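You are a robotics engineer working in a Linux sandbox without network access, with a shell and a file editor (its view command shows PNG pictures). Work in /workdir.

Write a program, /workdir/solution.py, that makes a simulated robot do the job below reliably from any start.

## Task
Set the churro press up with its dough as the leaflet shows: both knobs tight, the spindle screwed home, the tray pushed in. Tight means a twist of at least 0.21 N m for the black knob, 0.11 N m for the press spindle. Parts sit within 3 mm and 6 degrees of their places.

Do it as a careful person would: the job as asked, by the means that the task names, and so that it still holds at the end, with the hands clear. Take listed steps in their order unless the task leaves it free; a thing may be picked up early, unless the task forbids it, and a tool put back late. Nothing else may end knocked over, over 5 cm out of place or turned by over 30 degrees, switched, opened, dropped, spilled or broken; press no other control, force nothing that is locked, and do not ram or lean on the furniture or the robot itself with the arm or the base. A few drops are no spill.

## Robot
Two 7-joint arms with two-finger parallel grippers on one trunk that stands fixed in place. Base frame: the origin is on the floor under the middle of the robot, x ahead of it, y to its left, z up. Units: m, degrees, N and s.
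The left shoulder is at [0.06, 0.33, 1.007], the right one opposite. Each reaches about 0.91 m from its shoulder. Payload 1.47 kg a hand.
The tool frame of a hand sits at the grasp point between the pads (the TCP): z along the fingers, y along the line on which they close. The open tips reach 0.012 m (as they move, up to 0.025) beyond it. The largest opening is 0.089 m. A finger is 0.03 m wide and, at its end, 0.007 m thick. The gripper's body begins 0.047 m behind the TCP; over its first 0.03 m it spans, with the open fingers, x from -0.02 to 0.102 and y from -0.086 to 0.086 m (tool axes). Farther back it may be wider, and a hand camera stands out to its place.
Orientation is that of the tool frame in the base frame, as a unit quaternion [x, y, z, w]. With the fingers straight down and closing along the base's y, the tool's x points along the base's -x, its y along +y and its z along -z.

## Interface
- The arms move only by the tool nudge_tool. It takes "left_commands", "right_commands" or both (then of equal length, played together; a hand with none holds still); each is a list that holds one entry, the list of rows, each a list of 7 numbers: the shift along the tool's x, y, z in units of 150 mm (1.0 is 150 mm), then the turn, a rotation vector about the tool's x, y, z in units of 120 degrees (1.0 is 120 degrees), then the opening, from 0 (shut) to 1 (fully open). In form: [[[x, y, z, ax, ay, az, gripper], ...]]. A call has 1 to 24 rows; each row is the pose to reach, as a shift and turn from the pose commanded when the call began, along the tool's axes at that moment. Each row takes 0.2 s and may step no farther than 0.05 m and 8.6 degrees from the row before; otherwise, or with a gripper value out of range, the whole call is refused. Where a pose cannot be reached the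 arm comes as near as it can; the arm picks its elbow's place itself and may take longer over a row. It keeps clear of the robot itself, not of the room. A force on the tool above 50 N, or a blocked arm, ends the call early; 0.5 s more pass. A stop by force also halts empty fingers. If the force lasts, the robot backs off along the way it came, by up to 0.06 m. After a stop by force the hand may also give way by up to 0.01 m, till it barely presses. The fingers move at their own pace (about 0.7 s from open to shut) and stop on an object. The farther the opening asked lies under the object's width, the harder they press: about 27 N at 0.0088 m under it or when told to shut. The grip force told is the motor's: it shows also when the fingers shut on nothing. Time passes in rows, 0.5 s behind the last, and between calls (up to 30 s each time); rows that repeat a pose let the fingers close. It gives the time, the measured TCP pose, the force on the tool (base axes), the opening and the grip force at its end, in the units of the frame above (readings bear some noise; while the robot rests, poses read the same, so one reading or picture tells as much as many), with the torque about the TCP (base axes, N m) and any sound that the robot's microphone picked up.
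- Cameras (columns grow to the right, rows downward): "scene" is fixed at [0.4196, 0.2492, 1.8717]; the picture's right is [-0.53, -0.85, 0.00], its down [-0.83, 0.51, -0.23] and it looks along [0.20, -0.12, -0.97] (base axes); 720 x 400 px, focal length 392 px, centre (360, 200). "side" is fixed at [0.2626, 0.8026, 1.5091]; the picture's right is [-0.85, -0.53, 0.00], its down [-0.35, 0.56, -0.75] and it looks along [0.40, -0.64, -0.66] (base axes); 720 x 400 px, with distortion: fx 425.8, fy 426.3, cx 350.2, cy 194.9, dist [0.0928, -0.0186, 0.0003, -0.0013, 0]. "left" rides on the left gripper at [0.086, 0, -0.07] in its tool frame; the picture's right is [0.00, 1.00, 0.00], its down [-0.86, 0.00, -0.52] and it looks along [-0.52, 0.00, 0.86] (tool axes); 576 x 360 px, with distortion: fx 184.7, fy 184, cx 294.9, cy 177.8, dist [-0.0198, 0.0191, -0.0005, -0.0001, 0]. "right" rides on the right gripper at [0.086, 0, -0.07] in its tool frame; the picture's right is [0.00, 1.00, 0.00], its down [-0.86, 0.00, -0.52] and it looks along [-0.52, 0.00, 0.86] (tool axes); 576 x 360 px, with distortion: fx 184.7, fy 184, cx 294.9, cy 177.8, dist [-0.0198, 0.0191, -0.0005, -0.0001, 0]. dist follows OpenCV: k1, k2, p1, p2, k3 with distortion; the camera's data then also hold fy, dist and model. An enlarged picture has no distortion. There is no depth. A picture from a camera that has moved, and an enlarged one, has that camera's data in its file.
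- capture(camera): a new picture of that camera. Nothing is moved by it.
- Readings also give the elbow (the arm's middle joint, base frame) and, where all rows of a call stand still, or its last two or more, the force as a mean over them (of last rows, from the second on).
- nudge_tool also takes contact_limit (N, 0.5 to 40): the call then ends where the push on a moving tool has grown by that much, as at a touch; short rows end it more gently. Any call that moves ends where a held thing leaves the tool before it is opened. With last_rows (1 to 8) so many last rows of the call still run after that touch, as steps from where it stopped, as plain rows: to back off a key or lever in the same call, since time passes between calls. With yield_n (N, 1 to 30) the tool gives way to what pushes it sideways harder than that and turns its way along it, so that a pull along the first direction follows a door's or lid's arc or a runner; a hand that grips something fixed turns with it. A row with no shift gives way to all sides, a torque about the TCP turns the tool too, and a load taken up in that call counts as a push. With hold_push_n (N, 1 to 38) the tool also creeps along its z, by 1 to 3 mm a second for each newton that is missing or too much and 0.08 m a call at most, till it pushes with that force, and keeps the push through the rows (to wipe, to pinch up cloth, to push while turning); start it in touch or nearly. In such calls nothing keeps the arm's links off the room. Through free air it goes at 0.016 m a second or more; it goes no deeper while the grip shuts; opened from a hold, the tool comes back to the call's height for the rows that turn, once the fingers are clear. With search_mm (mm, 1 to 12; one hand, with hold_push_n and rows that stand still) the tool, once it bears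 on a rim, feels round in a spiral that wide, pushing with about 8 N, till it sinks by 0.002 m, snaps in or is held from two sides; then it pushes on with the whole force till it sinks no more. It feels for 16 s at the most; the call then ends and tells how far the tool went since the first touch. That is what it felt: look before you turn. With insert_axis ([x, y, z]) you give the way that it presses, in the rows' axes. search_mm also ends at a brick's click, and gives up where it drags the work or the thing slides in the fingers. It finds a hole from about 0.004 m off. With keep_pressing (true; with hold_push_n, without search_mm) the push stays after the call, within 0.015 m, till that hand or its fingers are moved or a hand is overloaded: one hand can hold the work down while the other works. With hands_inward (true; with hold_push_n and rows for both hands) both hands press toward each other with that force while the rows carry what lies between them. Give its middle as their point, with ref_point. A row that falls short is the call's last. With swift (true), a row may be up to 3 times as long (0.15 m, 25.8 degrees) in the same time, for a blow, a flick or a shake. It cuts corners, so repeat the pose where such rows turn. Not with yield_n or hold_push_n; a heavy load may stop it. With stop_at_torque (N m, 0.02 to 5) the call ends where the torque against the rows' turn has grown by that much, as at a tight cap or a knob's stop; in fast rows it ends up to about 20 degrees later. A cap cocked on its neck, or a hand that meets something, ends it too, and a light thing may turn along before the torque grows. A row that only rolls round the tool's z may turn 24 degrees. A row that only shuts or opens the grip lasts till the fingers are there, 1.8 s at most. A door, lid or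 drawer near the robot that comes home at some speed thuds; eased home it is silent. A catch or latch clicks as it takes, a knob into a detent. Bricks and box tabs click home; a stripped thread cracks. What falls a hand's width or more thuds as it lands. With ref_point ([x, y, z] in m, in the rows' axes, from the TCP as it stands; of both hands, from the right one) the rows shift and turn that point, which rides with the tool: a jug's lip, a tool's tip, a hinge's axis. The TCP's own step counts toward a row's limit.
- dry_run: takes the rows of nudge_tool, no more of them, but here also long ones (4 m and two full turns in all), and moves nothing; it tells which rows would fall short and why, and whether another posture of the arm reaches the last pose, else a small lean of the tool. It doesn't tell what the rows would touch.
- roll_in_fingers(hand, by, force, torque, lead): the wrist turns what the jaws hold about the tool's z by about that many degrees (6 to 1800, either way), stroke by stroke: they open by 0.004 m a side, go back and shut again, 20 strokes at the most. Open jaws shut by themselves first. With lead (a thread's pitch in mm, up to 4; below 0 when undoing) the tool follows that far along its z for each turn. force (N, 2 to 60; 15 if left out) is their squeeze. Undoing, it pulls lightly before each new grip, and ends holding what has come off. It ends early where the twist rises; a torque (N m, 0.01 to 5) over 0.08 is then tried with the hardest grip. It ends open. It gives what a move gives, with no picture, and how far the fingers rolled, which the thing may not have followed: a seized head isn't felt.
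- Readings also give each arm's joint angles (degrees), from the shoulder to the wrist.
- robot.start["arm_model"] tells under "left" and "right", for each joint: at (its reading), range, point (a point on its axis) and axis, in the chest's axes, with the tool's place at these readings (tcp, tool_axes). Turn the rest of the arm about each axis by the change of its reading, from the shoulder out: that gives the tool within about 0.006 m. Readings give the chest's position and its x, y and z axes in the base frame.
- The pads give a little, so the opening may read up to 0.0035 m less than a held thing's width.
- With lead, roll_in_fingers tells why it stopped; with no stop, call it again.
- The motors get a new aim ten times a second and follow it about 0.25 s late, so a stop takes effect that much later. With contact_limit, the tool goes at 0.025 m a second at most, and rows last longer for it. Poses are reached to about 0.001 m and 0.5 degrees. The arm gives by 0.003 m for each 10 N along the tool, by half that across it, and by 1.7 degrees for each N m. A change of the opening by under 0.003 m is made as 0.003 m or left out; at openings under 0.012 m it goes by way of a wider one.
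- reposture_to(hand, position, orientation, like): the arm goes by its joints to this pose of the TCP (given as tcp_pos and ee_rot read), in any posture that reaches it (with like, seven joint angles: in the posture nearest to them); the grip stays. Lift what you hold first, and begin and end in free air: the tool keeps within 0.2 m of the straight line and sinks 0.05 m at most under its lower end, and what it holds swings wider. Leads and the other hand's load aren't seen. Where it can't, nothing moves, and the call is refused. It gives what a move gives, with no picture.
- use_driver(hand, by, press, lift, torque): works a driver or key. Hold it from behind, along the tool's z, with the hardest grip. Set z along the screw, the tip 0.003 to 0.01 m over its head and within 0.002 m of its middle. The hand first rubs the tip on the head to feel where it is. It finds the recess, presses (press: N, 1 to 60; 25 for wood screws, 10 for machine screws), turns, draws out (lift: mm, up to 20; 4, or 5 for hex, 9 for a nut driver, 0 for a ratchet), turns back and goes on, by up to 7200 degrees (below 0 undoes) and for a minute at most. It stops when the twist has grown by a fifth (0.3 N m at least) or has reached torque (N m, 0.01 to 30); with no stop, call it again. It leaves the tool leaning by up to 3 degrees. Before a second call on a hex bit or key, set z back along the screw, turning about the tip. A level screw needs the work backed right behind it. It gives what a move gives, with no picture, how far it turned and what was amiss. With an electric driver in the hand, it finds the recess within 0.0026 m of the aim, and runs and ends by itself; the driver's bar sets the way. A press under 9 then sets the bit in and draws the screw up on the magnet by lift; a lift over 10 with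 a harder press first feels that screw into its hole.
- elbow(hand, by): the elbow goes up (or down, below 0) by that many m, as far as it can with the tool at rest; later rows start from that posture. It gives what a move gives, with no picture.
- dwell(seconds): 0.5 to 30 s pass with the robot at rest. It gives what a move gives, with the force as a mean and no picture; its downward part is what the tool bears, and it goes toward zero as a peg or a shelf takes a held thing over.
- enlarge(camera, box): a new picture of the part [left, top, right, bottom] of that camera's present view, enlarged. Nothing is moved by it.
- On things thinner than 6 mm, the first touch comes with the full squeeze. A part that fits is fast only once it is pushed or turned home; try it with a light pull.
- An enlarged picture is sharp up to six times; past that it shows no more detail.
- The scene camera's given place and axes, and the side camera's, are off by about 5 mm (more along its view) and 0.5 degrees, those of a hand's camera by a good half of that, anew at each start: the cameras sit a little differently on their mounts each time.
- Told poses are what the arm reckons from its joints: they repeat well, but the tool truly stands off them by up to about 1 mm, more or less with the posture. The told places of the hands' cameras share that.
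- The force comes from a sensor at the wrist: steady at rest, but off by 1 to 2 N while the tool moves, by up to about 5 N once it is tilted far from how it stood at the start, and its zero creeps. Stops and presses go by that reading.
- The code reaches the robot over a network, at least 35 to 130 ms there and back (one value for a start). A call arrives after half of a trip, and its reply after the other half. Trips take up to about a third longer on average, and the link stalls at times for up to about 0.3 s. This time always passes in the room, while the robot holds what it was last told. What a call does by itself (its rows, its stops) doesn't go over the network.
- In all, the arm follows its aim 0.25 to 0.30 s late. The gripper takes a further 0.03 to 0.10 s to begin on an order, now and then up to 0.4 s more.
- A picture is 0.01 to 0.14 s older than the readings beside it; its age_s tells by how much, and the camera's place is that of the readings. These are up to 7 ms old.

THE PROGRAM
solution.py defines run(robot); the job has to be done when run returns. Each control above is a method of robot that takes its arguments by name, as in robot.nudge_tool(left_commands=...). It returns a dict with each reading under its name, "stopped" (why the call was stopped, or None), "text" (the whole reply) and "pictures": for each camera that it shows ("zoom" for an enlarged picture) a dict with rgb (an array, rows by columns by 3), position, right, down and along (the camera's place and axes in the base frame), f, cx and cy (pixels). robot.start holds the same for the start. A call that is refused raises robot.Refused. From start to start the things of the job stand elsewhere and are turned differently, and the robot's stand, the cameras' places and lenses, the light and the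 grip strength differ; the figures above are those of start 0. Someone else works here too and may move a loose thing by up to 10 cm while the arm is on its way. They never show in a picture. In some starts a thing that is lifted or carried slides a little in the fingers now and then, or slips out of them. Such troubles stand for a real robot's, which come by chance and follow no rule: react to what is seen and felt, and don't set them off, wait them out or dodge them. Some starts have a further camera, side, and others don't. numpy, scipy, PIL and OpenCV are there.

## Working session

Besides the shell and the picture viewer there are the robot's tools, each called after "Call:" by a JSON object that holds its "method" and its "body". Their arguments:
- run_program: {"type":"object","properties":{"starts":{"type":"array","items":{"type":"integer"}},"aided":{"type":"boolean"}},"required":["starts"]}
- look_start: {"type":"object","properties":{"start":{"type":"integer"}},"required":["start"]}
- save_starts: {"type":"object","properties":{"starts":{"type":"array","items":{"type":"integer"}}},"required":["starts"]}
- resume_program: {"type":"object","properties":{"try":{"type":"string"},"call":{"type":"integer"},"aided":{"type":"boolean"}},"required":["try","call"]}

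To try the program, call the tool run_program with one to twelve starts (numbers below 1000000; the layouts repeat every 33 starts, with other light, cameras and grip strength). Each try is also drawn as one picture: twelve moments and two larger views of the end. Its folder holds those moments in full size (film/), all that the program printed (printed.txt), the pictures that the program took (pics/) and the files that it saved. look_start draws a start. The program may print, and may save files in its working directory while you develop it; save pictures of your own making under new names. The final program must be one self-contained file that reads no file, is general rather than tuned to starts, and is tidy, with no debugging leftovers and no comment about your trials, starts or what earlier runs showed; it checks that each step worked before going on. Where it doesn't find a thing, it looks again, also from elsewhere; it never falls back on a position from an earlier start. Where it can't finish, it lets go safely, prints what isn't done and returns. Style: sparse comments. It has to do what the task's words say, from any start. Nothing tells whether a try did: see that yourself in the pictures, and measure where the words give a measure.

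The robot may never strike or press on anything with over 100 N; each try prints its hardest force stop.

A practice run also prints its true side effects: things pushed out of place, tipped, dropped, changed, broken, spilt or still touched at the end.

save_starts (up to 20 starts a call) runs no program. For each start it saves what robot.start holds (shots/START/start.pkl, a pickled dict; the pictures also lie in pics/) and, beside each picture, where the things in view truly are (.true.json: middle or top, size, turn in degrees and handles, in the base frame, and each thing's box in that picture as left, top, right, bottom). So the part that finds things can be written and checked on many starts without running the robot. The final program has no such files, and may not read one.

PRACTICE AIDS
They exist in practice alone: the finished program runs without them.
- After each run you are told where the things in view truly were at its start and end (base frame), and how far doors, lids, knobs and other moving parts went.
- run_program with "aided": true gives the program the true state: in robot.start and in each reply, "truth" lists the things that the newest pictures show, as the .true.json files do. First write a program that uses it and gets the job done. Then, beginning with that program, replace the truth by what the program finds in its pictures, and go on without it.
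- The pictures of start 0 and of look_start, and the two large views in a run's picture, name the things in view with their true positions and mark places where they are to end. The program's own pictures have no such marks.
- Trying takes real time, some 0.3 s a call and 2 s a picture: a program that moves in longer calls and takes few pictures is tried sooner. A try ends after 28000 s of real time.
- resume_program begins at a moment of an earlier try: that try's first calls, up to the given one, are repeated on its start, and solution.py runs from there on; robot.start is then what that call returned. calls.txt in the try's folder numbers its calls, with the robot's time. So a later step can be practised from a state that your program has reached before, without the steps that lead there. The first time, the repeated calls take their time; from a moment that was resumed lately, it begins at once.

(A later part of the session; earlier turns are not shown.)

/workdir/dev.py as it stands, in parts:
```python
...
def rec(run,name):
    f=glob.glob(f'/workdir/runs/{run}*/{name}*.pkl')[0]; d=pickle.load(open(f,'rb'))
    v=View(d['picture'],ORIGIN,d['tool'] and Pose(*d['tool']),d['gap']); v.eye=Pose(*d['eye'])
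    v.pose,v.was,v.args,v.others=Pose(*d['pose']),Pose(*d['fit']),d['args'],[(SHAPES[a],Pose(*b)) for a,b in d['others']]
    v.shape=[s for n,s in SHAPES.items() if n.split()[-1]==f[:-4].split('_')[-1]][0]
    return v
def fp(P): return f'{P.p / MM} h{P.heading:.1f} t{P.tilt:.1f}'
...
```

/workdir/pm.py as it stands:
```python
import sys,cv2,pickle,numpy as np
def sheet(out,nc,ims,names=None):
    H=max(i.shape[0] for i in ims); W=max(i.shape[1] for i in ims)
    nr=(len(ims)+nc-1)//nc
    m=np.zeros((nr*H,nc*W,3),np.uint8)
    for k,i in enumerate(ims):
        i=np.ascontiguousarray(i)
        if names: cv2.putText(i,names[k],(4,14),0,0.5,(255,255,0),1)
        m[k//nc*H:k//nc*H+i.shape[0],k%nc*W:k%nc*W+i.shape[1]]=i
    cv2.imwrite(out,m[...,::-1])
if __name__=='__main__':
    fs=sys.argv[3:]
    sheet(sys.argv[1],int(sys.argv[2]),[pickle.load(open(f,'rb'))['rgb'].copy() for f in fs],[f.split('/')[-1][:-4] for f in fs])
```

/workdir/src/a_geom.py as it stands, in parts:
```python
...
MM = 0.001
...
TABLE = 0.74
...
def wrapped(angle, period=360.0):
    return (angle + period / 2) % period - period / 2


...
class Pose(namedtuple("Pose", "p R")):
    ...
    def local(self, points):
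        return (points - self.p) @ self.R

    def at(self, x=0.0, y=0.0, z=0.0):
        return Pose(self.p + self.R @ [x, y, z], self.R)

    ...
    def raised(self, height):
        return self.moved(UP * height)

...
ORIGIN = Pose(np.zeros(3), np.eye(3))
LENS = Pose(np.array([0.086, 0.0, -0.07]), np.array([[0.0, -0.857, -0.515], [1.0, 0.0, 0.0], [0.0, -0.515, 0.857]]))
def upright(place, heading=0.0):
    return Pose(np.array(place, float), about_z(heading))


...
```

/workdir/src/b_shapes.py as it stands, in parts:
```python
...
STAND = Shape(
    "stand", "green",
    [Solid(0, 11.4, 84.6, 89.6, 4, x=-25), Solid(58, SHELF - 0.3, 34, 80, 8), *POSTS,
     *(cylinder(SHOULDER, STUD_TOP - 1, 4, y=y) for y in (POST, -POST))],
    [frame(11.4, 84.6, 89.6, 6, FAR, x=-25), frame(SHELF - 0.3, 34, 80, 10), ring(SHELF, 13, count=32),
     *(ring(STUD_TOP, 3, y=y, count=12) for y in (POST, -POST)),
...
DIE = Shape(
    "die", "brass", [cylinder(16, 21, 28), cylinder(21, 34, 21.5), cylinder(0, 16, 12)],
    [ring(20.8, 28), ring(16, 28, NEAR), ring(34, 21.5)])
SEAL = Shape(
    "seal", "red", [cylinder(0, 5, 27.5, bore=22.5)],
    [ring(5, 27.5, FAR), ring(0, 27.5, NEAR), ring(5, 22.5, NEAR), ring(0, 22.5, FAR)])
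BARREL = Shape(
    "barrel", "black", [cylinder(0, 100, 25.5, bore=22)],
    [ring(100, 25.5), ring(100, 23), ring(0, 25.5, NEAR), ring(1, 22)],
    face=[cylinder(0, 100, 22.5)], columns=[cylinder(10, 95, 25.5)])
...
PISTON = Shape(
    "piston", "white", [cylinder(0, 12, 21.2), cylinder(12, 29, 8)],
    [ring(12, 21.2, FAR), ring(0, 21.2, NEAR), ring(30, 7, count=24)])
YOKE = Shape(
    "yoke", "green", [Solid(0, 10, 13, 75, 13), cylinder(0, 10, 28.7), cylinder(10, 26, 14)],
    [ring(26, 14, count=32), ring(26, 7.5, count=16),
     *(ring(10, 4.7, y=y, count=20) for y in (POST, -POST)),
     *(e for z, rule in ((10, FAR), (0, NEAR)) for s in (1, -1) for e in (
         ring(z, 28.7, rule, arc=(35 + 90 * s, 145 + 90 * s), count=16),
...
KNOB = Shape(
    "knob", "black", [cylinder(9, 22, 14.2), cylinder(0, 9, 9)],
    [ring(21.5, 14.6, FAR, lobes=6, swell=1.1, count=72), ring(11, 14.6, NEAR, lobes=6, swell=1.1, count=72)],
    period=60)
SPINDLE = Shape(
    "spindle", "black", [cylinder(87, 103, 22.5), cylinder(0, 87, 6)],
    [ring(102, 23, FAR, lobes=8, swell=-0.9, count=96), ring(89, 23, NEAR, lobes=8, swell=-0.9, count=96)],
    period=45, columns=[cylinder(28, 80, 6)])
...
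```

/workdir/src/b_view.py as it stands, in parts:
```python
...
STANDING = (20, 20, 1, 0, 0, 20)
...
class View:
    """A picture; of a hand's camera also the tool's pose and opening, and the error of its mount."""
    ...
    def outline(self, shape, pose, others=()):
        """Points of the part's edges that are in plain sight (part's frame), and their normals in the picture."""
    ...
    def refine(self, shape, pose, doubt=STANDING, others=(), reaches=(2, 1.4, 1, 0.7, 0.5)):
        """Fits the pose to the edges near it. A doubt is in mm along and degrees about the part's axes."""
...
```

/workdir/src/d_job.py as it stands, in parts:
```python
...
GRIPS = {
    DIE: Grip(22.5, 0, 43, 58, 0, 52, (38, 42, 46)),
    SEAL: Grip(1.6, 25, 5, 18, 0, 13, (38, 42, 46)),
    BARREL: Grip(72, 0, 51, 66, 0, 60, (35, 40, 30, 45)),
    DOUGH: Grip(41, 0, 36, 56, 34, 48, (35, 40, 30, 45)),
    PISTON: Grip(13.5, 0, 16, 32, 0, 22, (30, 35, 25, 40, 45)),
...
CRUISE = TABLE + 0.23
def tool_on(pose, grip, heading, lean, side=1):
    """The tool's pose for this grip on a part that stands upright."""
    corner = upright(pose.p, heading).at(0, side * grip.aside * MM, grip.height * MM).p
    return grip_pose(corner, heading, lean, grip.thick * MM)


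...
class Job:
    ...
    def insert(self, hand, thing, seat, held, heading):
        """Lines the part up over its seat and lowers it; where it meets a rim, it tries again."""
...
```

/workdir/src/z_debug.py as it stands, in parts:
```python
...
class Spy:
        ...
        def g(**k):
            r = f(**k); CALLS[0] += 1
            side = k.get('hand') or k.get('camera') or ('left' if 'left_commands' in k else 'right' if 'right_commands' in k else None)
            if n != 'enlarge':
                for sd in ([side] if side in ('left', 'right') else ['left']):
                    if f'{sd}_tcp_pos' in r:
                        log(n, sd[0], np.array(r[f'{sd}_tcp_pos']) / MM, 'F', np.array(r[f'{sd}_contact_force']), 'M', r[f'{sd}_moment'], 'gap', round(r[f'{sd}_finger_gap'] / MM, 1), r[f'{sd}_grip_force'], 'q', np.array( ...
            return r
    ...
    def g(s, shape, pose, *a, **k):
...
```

View /tmp/m.png

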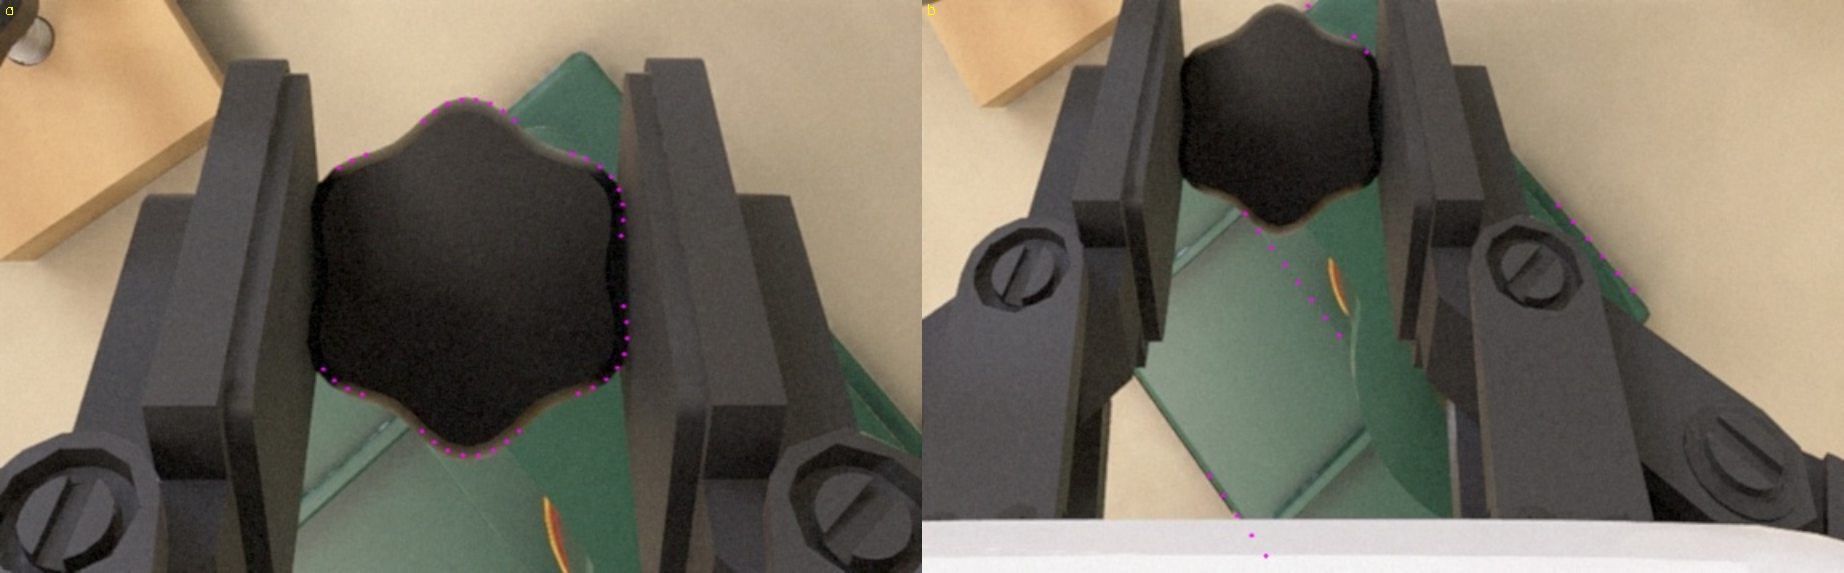

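```bash
cd /workdir && cat > /tmp/h4.py <<'EOF'
import sys; sys.path.insert(0,'/workdir')
from dev import *
for run in('009','011','013','016'):
    for f in sorted(glob.glob(f'/workdir/runs/{run}*/f*_stand.pkl')):
        n=os.path.basename(f)[:4]; v=rec(run,n); g=v.refine(STAND,v.was,STANDING,v.others)
        print(run,n,'f %.0f'%v.f,'tool',(v.tool.p/MM).round(),'h%.0f'%wrapped(v.tool.heading+180),'lean %.0f'%(180-v.tool.tilt),fp(v.was),'m%.2f n%d'%(g.match,len(v.outline(STAND,v.was,v.others)[0])), 'gap %.0f'%(v.gap/MM))
EOF
python3 /tmp/h4.py | cut -c1-140
```

```text
009 f001 f 482 tool [ 695.  132. 1005.] h-17 lean 31 [730.21 118.45 743.16] h0.8 t0.4 m0.88 n245 gap 89
009 f002 f 486 tool [ 722.  137. 1009.] h-57 lean 25 [728.04 118.58 743.04] h0.8 t0.5 m0.91 n224 gap 89
009 f003 f 486 tool [630. 154. 979.] h-17 lean 52 [728.44 118.62 743.27] h0.6 t0.4 m0.90 n217 gap 89
009 f004 f 483 tool [668.  94. 997.] h23 lean 40 [731.33 119.34 743.07] h0.8 t0.3 m0.83 n237 gap 89
009 f005 f 482 tool [ 695.  132. 1005.] h-17 lean 31 [729.96 121.52 739.85] h0.9 t0.0 m0.89 n245 gap 89
009 f006 f 486 tool [ 722.  137. 1009.] h-57 lean 25 [729.62 121.35 739.84] h0.8 t0.1 m0.90 n224 gap 89
009 f007 f 486 tool [630. 154. 979.] h-17 lean 52 [729.41 121.25 739.76] h0.8 t0.1 m0.90 n217 gap 89
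009 f008 f 483 tool [668.  94. 997.] h23 lean 40 [729.65 121.71 739.65] h0.9 t0.1 m0.82 n237 gap 89
009 f009 f 482 tool [ 695.  132. 1005.] h-17 lean 31 [729.94 121.49 739.84] h0.9 t0.0 m0.89 n245 gap 89
009 f010 f 486 tool [ 722.  137. 1009.] h-57 lean 25 [729.57 121.34 739.84] h0.8 t0.1 m0.91 n224 gap 89
009 f011 f 486 tool [630. 154. 979.] h-17 lean 52 [729.39 121.21 739.74] h0.8 t0.1 m0.91 n217 gap 89
009 f012 f 483 tool [668.  94. 997.] h23 lean 40 [729.66 121.67 739.64] h0.9 t0.1 m0.83 n237 gap 89
009 f017 f 560 tool [ 724.  121. 1014.] h-1 lean 45 [729.55 120.97 739.58] h0.9 t0.0 m0.80 n46 gap 43
009 f019 f 293 tool [724. 123. 868.] h-1 lean 45 [729.62 121.69 739.69] h0.9 t0.0 m0.82 n129 gap 43
009 f021 f 320 tool [725. 123. 883.] h-1 lean 45 [729.77 121.61 739.78] h0.9 t0.0 m0.91 n124 gap 52
011 f005 f 291 tool [722.  98. 864.] h-7 lean 38 [729.87 121.47 740.02] h0.9 t0.0 m0.91 n124 gap 5
011 f007 f 349 tool [722.  98. 896.] h-7 lean 38 [729.69 121.78 739.91] h0.9 t0.0 m0.88 n150 gap 13
011 f013 f 420 tool [726. 122. 936.] h1 lean 39 [729.63 121.49 739.92] h0.9 t0.0 m0.83 n132 gap 51
011 f015 f 468 tool [727. 124. 962.] h1 lean 40 [729.64 121.49 739.63] h0.9 t0.0 m0.79 n116 gap 60
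011 f017 f 482 tool [ 696.  100. 1006.] h34 lean 31 [727.56 121.5  734.57] h1.1 t0.2 m0.81 n198 gap 89
011 f018 f 483 tool [ 670.  128. 1001.] h-6 lean 37 [727.16 122.5  734.25] h1.0 t0.3 m0.80 n192 gap 89
011 f019 f 486 tool [640.  63. 980.] h34 lean 52 [729.02 122.45 733.83] h1.1 t0.1 m0.76 n170 gap 89
011 f020 f 486 tool [709.  56. 997.] h74 lean 40 [729.37 121.7  734.54] h1.0 t0.2 m0.74 n190 gap 89
011 f021 f 482 tool [ 696.  100. 1006.] h34 lean 31 [729.46 123.4  739.66] h1.1 t0.1 m0.82 n200 gap 89
011 f022 f 483 tool [ 670.  128. 1001.] h-6 lean 37 [729.36 122.82 739.56] h1.1 t0.2 m0.80 n194 gap 89
011 f023 f 486 tool [640.  63. 980.] h34 lean 52 [729.29 123.22 739.52] h1.2 t0.0 m0.76 n170 gap 89
011 f024 f 486 tool [709.  56. 997.] h74 lean 40 [729.37 123.6  739.79] h1.1 t0.0 m0.80 n192 gap 89
011 f025 f 482 tool [ 696.  100. 1006.] h34 lean 31 [729.17 123.46 739.7 ] h1.1 t0.0 m0.82 n200 gap 89
011 f026 f 483 tool [ 670.  128. 1001.] h-6 lean 37 [729.17 123.04 739.58] h1.1 t0.1 m0.80 n194 gap 89
011 f027 f 486 tool [640.  63. 980.] h34 lean 52 [729.   123.28 739.47] h1.2 t0.1 m0.76 n170 gap 89
011 f028 f 486 tool [709.  56. 997.] h74 lean 40 [729.09 123.46 739.77] h1.1 t0.1 m0.81 n192 gap 89
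013 f005 f 533 tool [724. 120. 994.] h2 lean 45 [729.11 123.27 739.73] h1.0 t0.0 m0.69 n88 gap 36
013 f007 f 524 tool [723. 120. 988.] h1 lean 46 [728.93 123.46 739.65] h1.1 t0.0 m0.77 n92 gap 48
013 f013 f 486 tool [730. 123. 970.] h1 lean 30 [729.7  121.53 740.02] h0.9 t0.0 m0.89 n184 gap 16
013 f015 f 504 tool [726. 123. 979.] h1 lean 29 [729.71 121.51 740.23] h0.9 t0.0 m0.94 n176 gap 21
013 f021 f 538 tool [728. 120. 988.] h31 lean 35 [728.92 123.48 739.72] h1.1 t0.0 m0.87 n78 gap 28
013 f023 f 556 tool [727. 121. 999.] h31 lean 35 [729.02 123.34 739.6 ] h1.1 t0.0 m0.79 n95 gap 38
016 f005 f 534 tool [731.  60. 983.] h61 lean 35 [728.69 123.39 739.65] h1.1 t0.0 m0.81 n73 gap 30
```

```bash
cd /workdir && cat > /tmp/h5.py <<'EOF'
import sys; sys.path.insert(0,'/workdir')
from dev import *
exec(open('/workdir/src/d_job.py').read())
v=rec('021','f007'); 
for px in([100,324],[288,324],[500,324]):
    d=np.r_[(np.array(px)-v.centre)/v.f,1]; d=v.tool.R.T@v.eye.R@d; e=v.tool.local(v.eye.p)/MM
    print(e,d,[ (e+d*(z-e[2])/d[2]).round(1) for z in(-47,-50,-55,-60)])
stand=upright([0.73,0.12,TABLE],0)
full=[(DIE,54),(SEAL,75),(BARREL,80),(YOKE,180.5)]
for shape,fit in((DIE,[]),(BARREL,full[:2]),(PISTON,full[:3]),(YOKE,full[:3]),(KNOB,full),(SPINDLE,full)):
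    others=[(s,stand.raised(z*MM)) for s,z in fit]+([(KNOB,stand.at(0,y*MM,0.19)) for y in(62,-62)] if shape is SPINDLE else [])
    for lean,head,side in((35,-17,1),(45,0,1),(35,30,-1),(50,50,-1)):
        out=[]
        for back,aside in((0,0),(0.06,0.13),(0.06,0.16),(0.1,0.13),(0.1,0.08),(0.14,0)):
            b=back+0.3*math.tan(math.radians(lean-31))*(back>0)
            foot=upright([0.73,0.12,CRUISE],head).at(-b,side*aside); tool=tool_on(foot,GRIPS[shape],head,lean); eye=tool@LENS
            w=View(dict(position=eye.p,right=eye.R[:,0],down=eye.R[:,1],along=eye.R[:,2],f=184.,cx=288,cy=180,rgb=np.zeros((360,576,3),np.uint8)),ORIGIN,tool,GRIPS[shape].thick*MM)
            out.append(len(w.outline(STAND,stand,others+[(shape,foot)])[0]))
        print(shape.name,lean,head,out)
EOF
python3 /tmp/h5.py
```

```text
[ 90.65  -0.63 -73.3 ] [-1.17 -0.24  0.46] [array([ 23.3, -14.5, -47. ]), array([ 31. , -12.9, -50. ]), array([ 43.8, -10.3, -55. ]), array([ 56.6,  -7.6, -60. ])]
[ 90.65  -0.63 -73.3 ] [-1.17  0.12  0.46] [array([ 23.3,   6.1, -47. ]), array([ 31. ,   5.3, -50. ]), array([ 43.8,   4.1, -55. ]), array([ 56.6,   2.8, -60. ])]
[ 90.65  -0.63 -73.3 ] [-1.18  0.52  0.46] [array([ 23.4,  29.3, -47. ]), array([ 31. ,  25.9, -50. ]), array([ 43.8,  20.2, -55. ]), array([ 56.6,  14.5, -60. ])]
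die 35 -17 [92, 232, 227, 237, 231, 225]
die 45 0 [38, 203, 203, 203, 223, 224]
die 35 30 [102, 238, 238, 229, 240, 221]
die 50 50 [91, 224, 224, 231, 233, 204]
barrel 35 -17 [92, 203, 207, 208, 206, 210]
barrel 45 0 [36, 185, 185, 171, 191, 192]
barrel 35 30 [111, 206, 209, 209, 209, 206]
barrel 50 50 [90, 212, 212, 213, 202, 172]
piston 35 -17 [171, 177, 178, 172, 176, 183]
piston 45 0 [142, 160, 160, 160, 182, 184]
piston 35 30 [158, 176, 176, 177, 176, 178]
piston 50 50 [91, 178, 177, 177, 171, 162]
yoke 35 -17 [103, 165, 168, 172, 174, 183]
yoke 45 0 [20, 160, 160, 160, 182, 184]
yoke 35 30 [119, 166, 169, 176, 174, 178]
yoke 50 50 [57, 175, 177, 177, 170, 162]
knob 35 -17 [118, 157, 166, 149, 144, 175]
knob 45 0 [72, 152, 150, 156, 177, 178]
knob 35 30 [100, 154, 158, 163, 135, 167]
knob 50 50 [64, 166, 169, 167, 161, 154]
spindle 35 -17 [53, 107, 117, 103, 100, 137]
spindle 45 0 [32, 114, 110, 112, 135, 138]
spindle 35 30 [49, 109, 112, 119, 99, 119]
spindle 50 50 [27, 127, 127, 122, 116, 110]
```

```bash
cd /workdir && ls && cat src/a_geom.py && cat src/b_shapes.py
```

```text
base0.py
build.py
dev.py
e1.py
e10.py
e2.py
e3.py
e4.py
e5.py
e6.py
e7.py
e8.py
e9.py
exp1.py
fm.py
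k0.py
lg.sh
mont.py
pics
pm.py
runs
shots
solution.py
src
start0
t1.py
t1.txt
t2.py
t3.py
t4.py
t5.py
t6.py
t7.py
v0.py
"""Assembles the churro press as its leaflet shows.

Die, seal, barrel, dough, piston, yoke, both knobs, spindle, tray. The hands lean
forward, which gives them the reach and lets their cameras look down on what they hold.
Shapes are written in mm; everything else is in m, degrees, N and N m.
"""
import functools
import itertools
import math
from collections import namedtuple

import cv2
import numpy as np
from scipy.optimize import least_squares
from scipy.spatial.transform import Rotation

MM = 0.001
UP = np.array([0.0, 0.0, 1.0])
TABLE = 0.74
BENCH = (0.46, 0.96, -0.56, 0.74)
FULL_GAP = 0.089


class Failed(Exception):
    """A step cannot be done."""


class Retry(Exception):
    """A step went wrong in a way that another attempt can mend."""


# ---------------------------------------------------------------- geometry

def turned(vector):
    return Rotation.from_rotvec(vector, degrees=True).as_matrix()


def turn_of(matrix):
    return Rotation.from_matrix(matrix).as_rotvec(degrees=True)


def about_z(angle):
    return turned(UP * angle)


def ahead(heading):
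    return np.array([math.cos(math.radians(heading)), math.sin(math.radians(heading)), 0.0])


def wrapped(angle, period=360.0):
    return (angle + period / 2) % period - period / 2


def leaning(heading, lean):
    """Tool axes: fingers tipped from the vertical toward the heading, camera on top."""
    return about_z(heading) @ turned([0, -lean, 0]) @ np.diag([1.0, -1.0, -1.0])


def apart(a, b):
    return math.hypot(a[0] - b[0], a[1] - b[1])


class Pose(namedtuple("Pose", "p R")):
    """A place and its axes; a part's x points away from the robot, its z up."""

    def __matmul__(self, other):
        return Pose(self.p + self.R @ other.p, self.R @ other.R)

    def inverse(self):
        return Pose(-self.R.T @ self.p, self.R.T)

    def world(self, points):
        return self.p + points @ self.R.T

    def local(self, points):
        return (points - self.p) @ self.R

    def at(self, x=0.0, y=0.0, z=0.0):
        return Pose(self.p + self.R @ [x, y, z], self.R)

    def moved(self, shift):
        return Pose(self.p + shift, self.R)

    def raised(self, height):
        return self.moved(UP * height)

    def swung(self, vector, pivot):
        R = turned(vector)
        return Pose(pivot + R @ (self.p - pivot), R @ self.R)

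    def toward(self, other, share):
        return Pose(self.p + share * (other.p - self.p), turned(share * turn_of(other.R @ self.R.T)) @ self.R)

    @property
    def heading(self):
        return math.degrees(math.atan2(-self.R[0, 1], self.R[1, 1]))

    @property
    def tilt(self):
        return math.degrees(math.acos(min(1.0, self.R[2, 2])))


ORIGIN = Pose(np.zeros(3), np.eye(3))
LENS = Pose(np.array([0.086, 0.0, -0.07]), np.array([[0.0, -0.857, -0.515], [1.0, 0.0, 0.0], [0.0, -0.515, 0.857]]))


def upright(place, heading=0.0):
    return Pose(np.array(place, float), about_z(heading))


def tip_reach(gap):
    """How far the finger tips stand beyond the TCP; they swing on links."""
    return math.sqrt(0.055 ** 2 - (gap / 2 - 0.009) ** 2) - 0.030


def grip_pose(corner, heading, lean, gap):
    """The tool pose that puts the pads' lowest corners on either side of this point."""
    R = leaning(heading, lean)
    return Pose(corner - R @ [-0.015, 0.0, tip_reach(gap)], R)


# ---------------------------------------------------------------- shapes

ALWAYS, FAR, NEAR = 0, 1, -1


class Solid(namedtuple("Solid", "low high long wide round x y wall", defaults=(0, 0, 1e3))):
    """An upright box with rounded corners, by its half sizes; hollow if it has a wall."""

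    def distance(self, x, y):
        u, v = abs(x - self.x) - self.long + self.round, abs(y - self.y) - self.wide + self.round
        return np.hypot(np.maximum(u, 0), np.maximum(v, 0)) + np.minimum(np.maximum(u, v), 0) - self.round

    def hides(self, points, eye):
        way = eye - points
        with np.errstate(divide="ignore", invalid="ignore"):
            first, last = np.sort(np.clip((np.array([[self.low + 0.3], [self.high - 0.3]]) - points[:, 2])
                                          / way[:, 2], 0, 1), axis=0)
            nearest = (([self.x, self.y] - points[:, :2]) * way[:, :2]).sum(1) / (way[:, :2] ** 2).sum(1)
        shares = np.vstack([np.linspace(first, last, 9), np.clip(nearest, first, last)])
        distance = self.distance(points[:, 0] + shares * way[:, 0], points[:, 1] + shares * way[:, 1])
        return (last > first) & (distance.min(0) < -0.3) & (distance.max(0) > 0.3 - self.wall)


def cylinder(low, high, radius, x=0, y=0, bore=-1e3):
    return Solid(low, high, radius, radius, radius, x, y, radius - bore)


def edge(points, tangents, rule):
    return np.c_[points, tangents / np.linalg.norm(tangents, axis=1)[:, None], np.full(len(points), rule)]


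def ring(z, radius, rule=ALWAYS, x=0, y=0, lobes=0, swell=0.0, arc=(0, 360), count=48):
    a = np.radians(np.linspace(*arc, count, endpoint=False) + (arc[1] - arc[0]) / count / 2)
    r, rise = radius + swell * np.cos(lobes * a), -swell * lobes * np.sin(lobes * a)
    c, s = np.cos(a), np.sin(a)
    return edge(np.c_[x + r * c, y + r * s, z + 0 * a], np.c_[rise * c - r * s, rise * s + r * c, 0 * a], rule)


def line(start, end, rule=ALWAYS, count=16):
    start, way = np.array(start, float), np.subtract(end, start)
    return edge(start + np.outer((np.arange(count) + 0.5) / count, way), np.tile(way, (count, 1)), rule)


def frame(z, long, wide, corner, rule=ALWAYS, x=0, count=20):
    a, b = long - corner, wide - corner
    ends = [(x - a, -wide, x + a, -wide), (x + long, -b, x + long, b),
            (x + a, wide, x - a, wide), (x - long, b, x - long, -b)]
    return np.vstack([line((x0, y0, z), (x1, y1, z), rule, count) for x0, y0, x1, y1 in ends])


class Shape:
    """A part as the camera sees it; its face is the patch of its colour as seen from above."""

    def __init__(self, name, colour, solids, edges, face=None, period=0, columns=()):
        self.name, self.colour, self.period, self.columns = name, colour, period, columns
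        self.solids, self.face, self.edges = solids, face or solids[:1], np.vstack(edges)
        self.height = max(s.high for s in solids) * MM
        self.size = 2 * max(max(abs(s.x) + s.long, abs(s.y) + s.wide) for s in solids) * MM
        self.width = min(self.size, 0.13)
        self.turn_step = 1.5 if self.size > 0.1 else period / 8 + 0.1

    def outline(self, eye):
        """The edges that show from this place in the part's own frame."""
        walls = np.cross(self.edges[:, 3:6], UP)
        found = [self.edges[self.edges[:, 6] * ((eye - self.edges[:, :3]) * walls).sum(1) <= 0]]
        for c in self.columns:
            dx, dy = eye[0] - c.x, eye[1] - c.y
            if math.hypot(dx, dy) > 1.2 * c.round:
                for sign in (-1, 1):
                    a = math.atan2(dy, dx) + sign * math.acos(c.round / math.hypot(dx, dy))
                    x, y = c.x + c.round * math.cos(a), c.y + c.round * math.sin(a)
                    found.append(line((x, y, c.low), (x, y, c.high), count=12))
        found = np.vstack(found)
        return found[~self.hides(found[:, :3], eye)]

    def hides(self, points, eye):
        return np.any([s.hides(points, eye) for s in self.solids], axis=0)


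SHELF, SHOULDER, STUD_TOP, POST = 70, 181, 200, 62
POSTS = [cylinder(SHELF, SHOULDER, 7, y=y) for y in (POST, -POST)]
STAND = Shape(
    "stand", "green",
    [Solid(0, 11.4, 84.6, 89.6, 4, x=-25), Solid(58, SHELF - 0.3, 34, 80, 8), *POSTS,
     *(cylinder(SHOULDER, STUD_TOP - 1, 4, y=y) for y in (POST, -POST))],
    [frame(11.4, 84.6, 89.6, 6, FAR, x=-25), frame(SHELF - 0.3, 34, 80, 10), ring(SHELF, 13, count=32),
     *(ring(STUD_TOP, 3, y=y, count=12) for y in (POST, -POST)),
     *(ring(STUD_TOP - 1, 4, FAR, y=y, count=16) for y in (POST, -POST))],
    period=360, columns=POSTS)
BLOCK = Shape("parts block", "orange", [Solid(0, 30, 35, 95, 0)], [frame(30, 35, 95, 2)], period=180)
DIE = Shape(
    "die", "brass", [cylinder(16, 21, 28), cylinder(21, 34, 21.5), cylinder(0, 16, 12)],
    [ring(20.8, 28), ring(16, 28, NEAR), ring(34, 21.5)])
SEAL = Shape(
    "seal", "red", [cylinder(0, 5, 27.5, bore=22.5)],
    [ring(5, 27.5, FAR), ring(0, 27.5, NEAR), ring(5, 22.5, NEAR), ring(0, 22.5, FAR)])
BARREL = Shape(
    "barrel", "black", [cylinder(0, 100, 25.5, bore=22)],
    [ring(100, 25.5), ring(100, 23), ring(0, 25.5, NEAR), ring(1, 22)],
    face=[cylinder(0, 100, 22.5)], columns=[cylinder(10, 95, 25.5)])
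DISH = Shape("dish", "blue", [Solid(0, 7, 40, 40, 16)], [frame(7, 40, 40, 16, FAR)], period=90)
DOUGH = Shape(
    "dough", "cream", [cylinder(0, 55, 20), cylinder(55, 58, 17)],
    [ring(55, 20), ring(58, 17), ring(0, 20, NEAR)], columns=[cylinder(3, 52, 20)])
SQUEEZED_DOUGH = Shape(
    "dough", "cream", DOUGH.solids, [ring(55, 18.9, lobes=2, swell=1.2), ring(58, 16.1, lobes=2, swell=1.0)])
PISTON = Shape(
    "piston", "white", [cylinder(0, 12, 21.2), cylinder(12, 29, 8)],
    [ring(12, 21.2, FAR), ring(0, 21.2, NEAR), ring(30, 7, count=24)])
YOKE = Shape(
    "yoke", "green", [Solid(0, 10, 13, 75, 13), cylinder(0, 10, 28.7), cylinder(10, 26, 14)],
    [ring(26, 14, count=32), ring(26, 7.5, count=16),
     *(ring(10, 4.7, y=y, count=20) for y in (POST, -POST)),
     *(e for z, rule in ((10, FAR), (0, NEAR)) for s in (1, -1) for e in (
         ring(z, 28.7, rule, arc=(35 + 90 * s, 145 + 90 * s), count=16),
         ring(z, 13, rule, y=POST * s, arc=(90 - 90 * s, 270 - 90 * s), count=16),
         line((13, 45 * s - 15, z), (13, 45 * s + 15, z), rule, 8),
         line((-13, 45 * s + 15, z), (-13, 45 * s - 15, z), rule, 8)))],
    face=[Solid(0, 10, 13, 75, 13), cylinder(0, 10, 28.7)], period=180)
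KNOB = Shape(
    "knob", "black", [cylinder(9, 22, 14.2), cylinder(0, 9, 9)],
    [ring(21.5, 14.6, FAR, lobes=6, swell=1.1, count=72), ring(11, 14.6, NEAR, lobes=6, swell=1.1, count=72)],
    period=60)
SPINDLE = Shape(
    "spindle", "black", [cylinder(87, 103, 22.5), cylinder(0, 87, 6)],
    [ring(102, 23, FAR, lobes=8, swell=-0.9, count=96), ring(89, 23, NEAR, lobes=8, swell=-0.9, count=96)],
    period=45, columns=[cylinder(28, 80, 6)])
TRAY = Shape(
    "tray", "white", [Solid(0, 19.5, 75, 41, 8)],
    [frame(19.5, 75, 41, 8, FAR), frame(19.5, 72.5, 38.5, 6, NEAR)], period=180)


def hand_balls(gap):
    """Balls (x, y, z, radius in the tool's frame) that cover the hand, its camera and the wrist."""
    half, tip = gap / 2 / MM, tip_reach(gap) / MM
    side = [(x, half + y, tip + z, r) for x in (-10, 0, 10) for y, z, r in ((3.5, -5, 5), (5, -15, 6), (7, -28, 8))]
    side += [(0, half + 9, tip - 45, 14), (0, half + 23, tip - 60, 16), (0, half + 25, -55, 17), (0, 28, -72, 27)]
    middle = [(0, 0, z, 42) for z in (-105, -135, -165, -195, -225)]
    middle += [(-30, 0, -247, 52), (-80, 0, -247, 58), (86, 0, -74, 22), (52, 0, -85, 16)]
    return np.array(side + [(x, -y, z, r) for x, y, z, r in side] + middle) * MM


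def clearance(tool, gap, things):
    """The least room between the hand and these things, here and anywhere straight above."""
    balls, room = hand_balls(gap), 1.0
    centres = tool.world(balls[:, :3])
    for shape, pose in things:
        x, y, z = pose.local(centres).T / MM
        for solid in shape.solids:
            distance = np.hypot(np.maximum(solid.distance(x, y), 0), np.maximum(z - solid.high, 0))
            room = min(room, (distance * MM - balls[:, 3]).min())
    return room


def fingers(gap):
    """The gripper as its camera sees it, in the tool's frame."""
    half, tip = gap / 2 / MM, tip_reach(gap) / MM
    parts = [(tip - 40, tip + 1, 16.5, 5, half + 4), (tip - 62, tip - 12, 14, 6, half + 8), (-90, tip - 50, 14, 22, half + 16)]
    return [Solid(-120, -50, 24, 55, 0)] + [Solid(*size, 0, y=side * y) for side in (1, -1) for *size, y in parts]
```

```bash
cd /workdir && cat src/b_view.py
```

```text
# ---------------------------------------------------------------- seeing

Fit = namedtuple("Fit", "pose match")
STANDING = (20, 20, 1, 0, 0, 20)
FREE = (20, 20, 20, 3, 3, 20)


class View:
    """A picture; of a hand's camera also the tool's pose and opening, and the error of its mount."""

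    def __init__(self, picture, mount=ORIGIN, tool=None, gap=None):
        self.picture, self.tool, self.gap = picture, tool, gap
        self.eye = Pose(np.array(picture["position"], float),
                        np.array([picture["right"], picture["down"], picture["along"]], float).T) @ mount
        self.f, self.centre = picture["f"], np.array([picture["cx"], picture["cy"]]) - 0.5
        self.tone = cv2.GaussianBlur(np.sqrt(picture["rgb"].astype(np.float32) + 4), (0, 0), 0.9)
        self.grain = float(np.median(np.linalg.norm(self.tone[:, 1:] - self.tone[:, :-1], axis=2)))

    def project(self, points):
        local = (points - self.eye.p) @ self.eye.R
        return local[..., :2] / np.maximum(local[..., 2:], 0.01) * self.f + self.centre

    def scale(self, points):
        """Pixels to the mm."""
        return float(np.median(self.f * MM / np.maximum((points - self.eye.p) @ self.eye.R[:, 2], 0.01)))

    @staticmethod
    def sample(image, pixels):
        flat = pixels.reshape(len(pixels), -1, 2).astype(np.float32)
        values = cv2.remap(image, flat, None, cv2.INTER_LINEAR, borderMode=cv2.BORDER_CONSTANT)
        return values.reshape(pixels.shape[:-1] + image.shape[2:])

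    def holds(self, pixels, margin=3.0):
        return np.all((pixels > margin) & (pixels < np.array(self.tone.shape[1::-1]) - 1 - margin), axis=-1)

    def outline(self, shape, pose, others=()):
        """Points of the part's edges that are in plain sight (part's frame), and their normals in the picture."""
        edges = shape.outline(pose.local(self.eye.p) / MM)
        points = pose.world(edges[:, :3] * MM)
        pixels = self.project(points)
        seen = self.holds(pixels)
        screens = [(other.solids, place) for other, place in others]
        for solids, place in screens + ([(fingers(self.gap), self.tool)] if self.tool else []):
            for solid in solids:
                seen &= ~solid.hides(place.local(points) / MM, place.local(self.eye.p) / MM)
        along = self.project(points + edges[:, 3:6] @ pose.R.T * 0.1 * MM) - pixels
        normals = along[:, ::-1] * [1, -1] / (np.linalg.norm(along, axis=1)[:, None] + 1e-9)
        return edges[seen, :3] * MM, normals[seen]

    def edges_near(self, pixels, normals, reach):
        """For each pixel the offset of the clearest edge along its normal, and whether there is one."""
        steps = np.arange(-math.ceil(reach) - 1, math.ceil(reach) + 1.1, 0.5)
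        track = pixels[:, None] + normals[:, None] * steps[:, None]
        sideways = (normals[:, ::-1] * [1, -1])[:, None]
        profile = sum(self.sample(self.tone, track + sideways * k) for k in (-1.5, 0, 1.5)) / 3
        slope, steps = np.linalg.norm(profile[:, 2:] - profile[:, :-2], axis=2), steps[2:-2]
        before, here, after = slope[:, :-2], slope[:, 1:-1], slope[:, 2:]
        peaks = (here >= before) & (here >= after) & (here > 2.5 * self.grain + 0.02)
        pick = np.arange(len(pixels)), np.argmax(peaks * np.sqrt(here) * np.exp(-0.5 * (steps / reach) ** 2), axis=1)
        bend = np.minimum(before[pick] - 2 * here[pick] + after[pick], -1e-9)
        offsets = steps[pick[1]] + np.clip(0.25 * (before[pick] - after[pick]) / bend, -0.25, 0.25)
        return offsets, peaks[pick] & self.holds(pixels, reach + 2)

    def sweep(self, shape, pose, reach, turn=0.0, rise=0.0, others=()):
        """Tries level shifts, turns and heights round the pose; gives the one whose edges match best."""
        step = reach / 12
        blur = max(0.6, 0.5 * step / MM * self.scale(pose.at(z=shape.height).p))
        tone = cv2.GaussianBlur(self.tone, (0, 0), blur)
        gx, gy = (cv2.Sobel(tone, cv2.CV_32F, *d, scale=math.hypot(blur, 1) / 8) for d in ((1, 0), (0, 1)))
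        xx, yy, xy = (gx * gx).sum(2), (gy * gy).sum(2), (gx * gy).sum(2)
        weight = 1 / (xx + yy + (3 * self.grain + 0.06) ** 2)
        field = np.dstack([(xx - yy) * weight, 2 * xy * weight])
        grid = np.mgrid[-12:13, -12:13, 0:1].reshape(3, -1).T * step
        turn = min(turn, shape.period / 2)
        angles = np.linspace(-turn, turn, 1 + 2 * math.ceil(turn / shape.turn_step))
        heights = np.linspace(-rise, rise, 1 + 2 * math.ceil(rise / 0.003))
        best = -1.0, pose
        for angle, height in itertools.product(angles, heights):
            trial = pose.swung(UP * angle, pose.p).moved(UP * height)
            points, n = self.outline(shape, trial, others)
            if len(points) >= 12:
                match = self.sample(field, self.project(trial.world(points) + grid[:, None]))
                match = match[..., 0] * (n[:, 0] ** 2 - n[:, 1] ** 2) + match[..., 1] * 2 * n[:, 0] * n[:, 1]
                scores = (np.maximum(match, 0) ** 2).mean(1)
                if scores.max() > best[0]:
                    best = scores.max(), trial.moved(grid[scores.argmax()])
        return best[1]

    def refine(self, shape, pose, doubt=STANDING, others=(), reaches=(2, 1.4, 1, 0.7, 0.5)):
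        """Fits the pose to the edges near it. A doubt is in mm along and degrees about the part's axes."""
        doubt = np.array(doubt, float) * [1, 1, 1, 1, 1, shape.period > 0]
        free, values, match = np.flatnonzero(doubt), np.zeros(6), 0.0
        top = Pose(UP * shape.height, np.eye(3))

        def posed(v):
            return pose @ top @ Pose(v[:3] * MM, turned(v[3:])) @ top.inverse()

        for reach in reaches:
            points, normals = self.outline(shape, posed(values), others)
            if len(points) < 12:
                return Fit(pose, 0.0)
            pixels, scale = self.project(posed(values).world(points)), self.scale(posed(values).world(points))
            offsets, clear = self.edges_near(pixels, normals, max(1.5, reach * scale))
            noise = max(0.6, 0.2 * scale)
            J = np.column_stack([((self.project(posed(values + 0.01 * np.eye(6)[i]).world(points)) - pixels)
                                  * normals).sum(1) for i in free]) / 0.01 / noise
            change, prior = np.zeros(len(free)), 10 / doubt[free] ** 2
            for softness in max(1.0, 2 * reach) ** np.linspace(1, 0, 8):
                weight = clear / (1 + ((J @ change - offsets / noise) / softness) ** 2) ** 2
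                change = np.linalg.solve(J.T * weight @ J + np.diag(prior),
                                         J.T * weight @ offsets / noise - prior * values[free])
            values[free] += change
            match = np.sum(clear & (abs(J @ change - offsets / noise) < 1.5)) / max(len(points), 30)
        return Fit(posed(values), float(match))

    def fit(self, shape, pose, reach=0.008, turn=0.0, rise=0.0, doubt=STANDING, others=()):
        return self.refine(shape, self.sweep(shape, pose, reach, turn, rise, others), doubt, others)

    def level(self, shape, pose, heights, doubt, others=()):
        """Fits a part that may be higher or lower than thought; the least change is preferred."""
        fits = [self.refine(shape, pose.raised(height), doubt, others) for height in heights]
        return max(fits, key=lambda fit: fit.match - 10 * np.linalg.norm(fit.pose.p - pose.p))

    def colours(self):
        """How well each pixel agrees with each paint, judged against the table's colour."""
        r, g, b = np.log(cv2.GaussianBlur(self.picture["rgb"].astype(np.float32), (0, 0), 0.7) + 6).transpose(2, 0, 1)
        bare = (abs(r - g - 0.2) < 0.13) & (abs(b - g + 0.36) < 0.13)
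        bare = bare if bare.mean() > 0.02 else g > 0
        warm, blue, light = (c - np.median(c[bare]) for c in (r - g, b - g, g))

        def ramp(value, low, high):
            return np.clip((value - low) / (high - low), 0, 1)

        return {
            "green": ramp(warm, -0.25, -0.4) * ramp(blue, 0.5, 0.3),
            "red": ramp(warm, 0.25, 0.45) * ramp(blue, -0.5, -0.3),
            "brass": ramp(blue, -0.45, -0.7),
            "orange": ramp(warm, 0.08, 0.14) * ramp(blue, -0.1, -0.2),
            "blue": ramp(blue, 0.5, 0.8),
            "white": ramp(blue, 0.08, 0.16) * ramp(light, 0.0, 0.25),
            "black": ramp(light, -0.55, -0.85) * ramp(abs(warm), 0.4, 0.25) * ramp(blue, 0.7, 0.5),
            "cream": ramp(blue, -0.05, -0.12) * ramp(light, -0.45, -0.2) * ramp(warm, 0.13, 0.08),
        }

    def unhidden(self):
        """1 where the hand's own fingers are not in the picture."""
        mask = np.ones(self.tone.shape[:2], np.float32)
        for s in fingers(self.gap) if self.tool else ():
            corners = itertools.product((-s.long, s.long), (s.y - s.wide, s.y + s.wide), (max(s.low, -65), s.high))
            pixels = self.project(self.tool.world(np.array(list(corners)) * MM))
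            cv2.fillConvexPoly(mask, cv2.convexHull(np.round(pixels).astype(np.int32)), 0)
        return mask

    def patches(self, shape, floor, count=3):
        """The likeliest places of a part that stands on this level, by its patch of colour: (score, pose)."""
        cell, top = 2.0, max(s.high for s in shape.face) * MM
        x, y = np.mgrid[BENCH[0]:BENCH[1]:cell * MM, BENCH[2]:BENCH[3]:cell * MM]
        cover = self.sample(self.colours[shape.colour] * self.unhidden,
                            self.project(np.dstack([x, y, floor + top + 0 * x])))
        half = round(shape.size / MM * 0.75 / cell) + 8
        u, v = np.mgrid[-half:half + 1, -half:half + 1] * cell
        limit = 0 if shape.size < 0.1 else min(50, shape.period / 2) if shape is STAND else 90
        headings, scores = np.arange(-limit, limit + 1, 6.0), []
        for heading in headings:
            c, s, _ = ahead(heading)
            distances = [(f.distance(c * u + s * v, c * v - s * u), f.wall) for f in shape.face]
            outside = np.min([np.maximum(d, -d - wall) for d, wall in distances], axis=0)
            inner, rim = outside < 0, (outside > 4) & (outside < 12)
            scores.append(cv2.filter2D(cover, -1, inner / inner.sum() - rim / rim.sum(), borderType=cv2.BORDER_CONSTANT))
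        best, found = np.max(scores, axis=0), []
        for _ in range(count):
            i = np.unravel_index(best.argmax(), best.shape)
            if best[i] > 0.25:
                found.append((float(best[i]), upright([x[i], y[i], floor], headings[np.argmax([s[i] for s in scores])])))
            best[np.hypot(x - x[i], y - y[i]) < 0.7 * shape.size] = 0
        return found


def solve_mount(views, fits):
    """How the camera truly sits, and where the stand is, from its fits in several views."""
    marks = np.array([[0, 0, SHELF], [0, POST, STUD_TOP], [0, -POST, STUD_TOP], [-100, 0, 12]]) * MM
    sights = [(view.eye, view.eye.local(fit.pose.world(marks))) for view, fit in zip(views, fits)]
    first = Pose(np.r_[fits[0].pose.p[:2], TABLE], about_z(fits[0].pose.heading))

    def unpack(v):
        return Pose(v[:3] * MM, turned(v[3:6])), first @ Pose(v[6:9] * MM, about_z(v[9]))

    def misses(v):
        mount, stand = unpack(v)
        errors = [((eye @ mount).world(seen) - stand.world(marks)).ravel() / MM for eye, seen in sights]
        return np.r_[np.concatenate(errors), v[:6] / [4, 4, 6, 0.5, 0.5, 0.5], v[8] / 1.0]

    result = least_squares(misses, np.zeros(10), loss="soft_l1", f_scale=0.5)
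    return (*unpack(result.x), float(np.sqrt(np.mean(result.fun[:-7] ** 2))))
```

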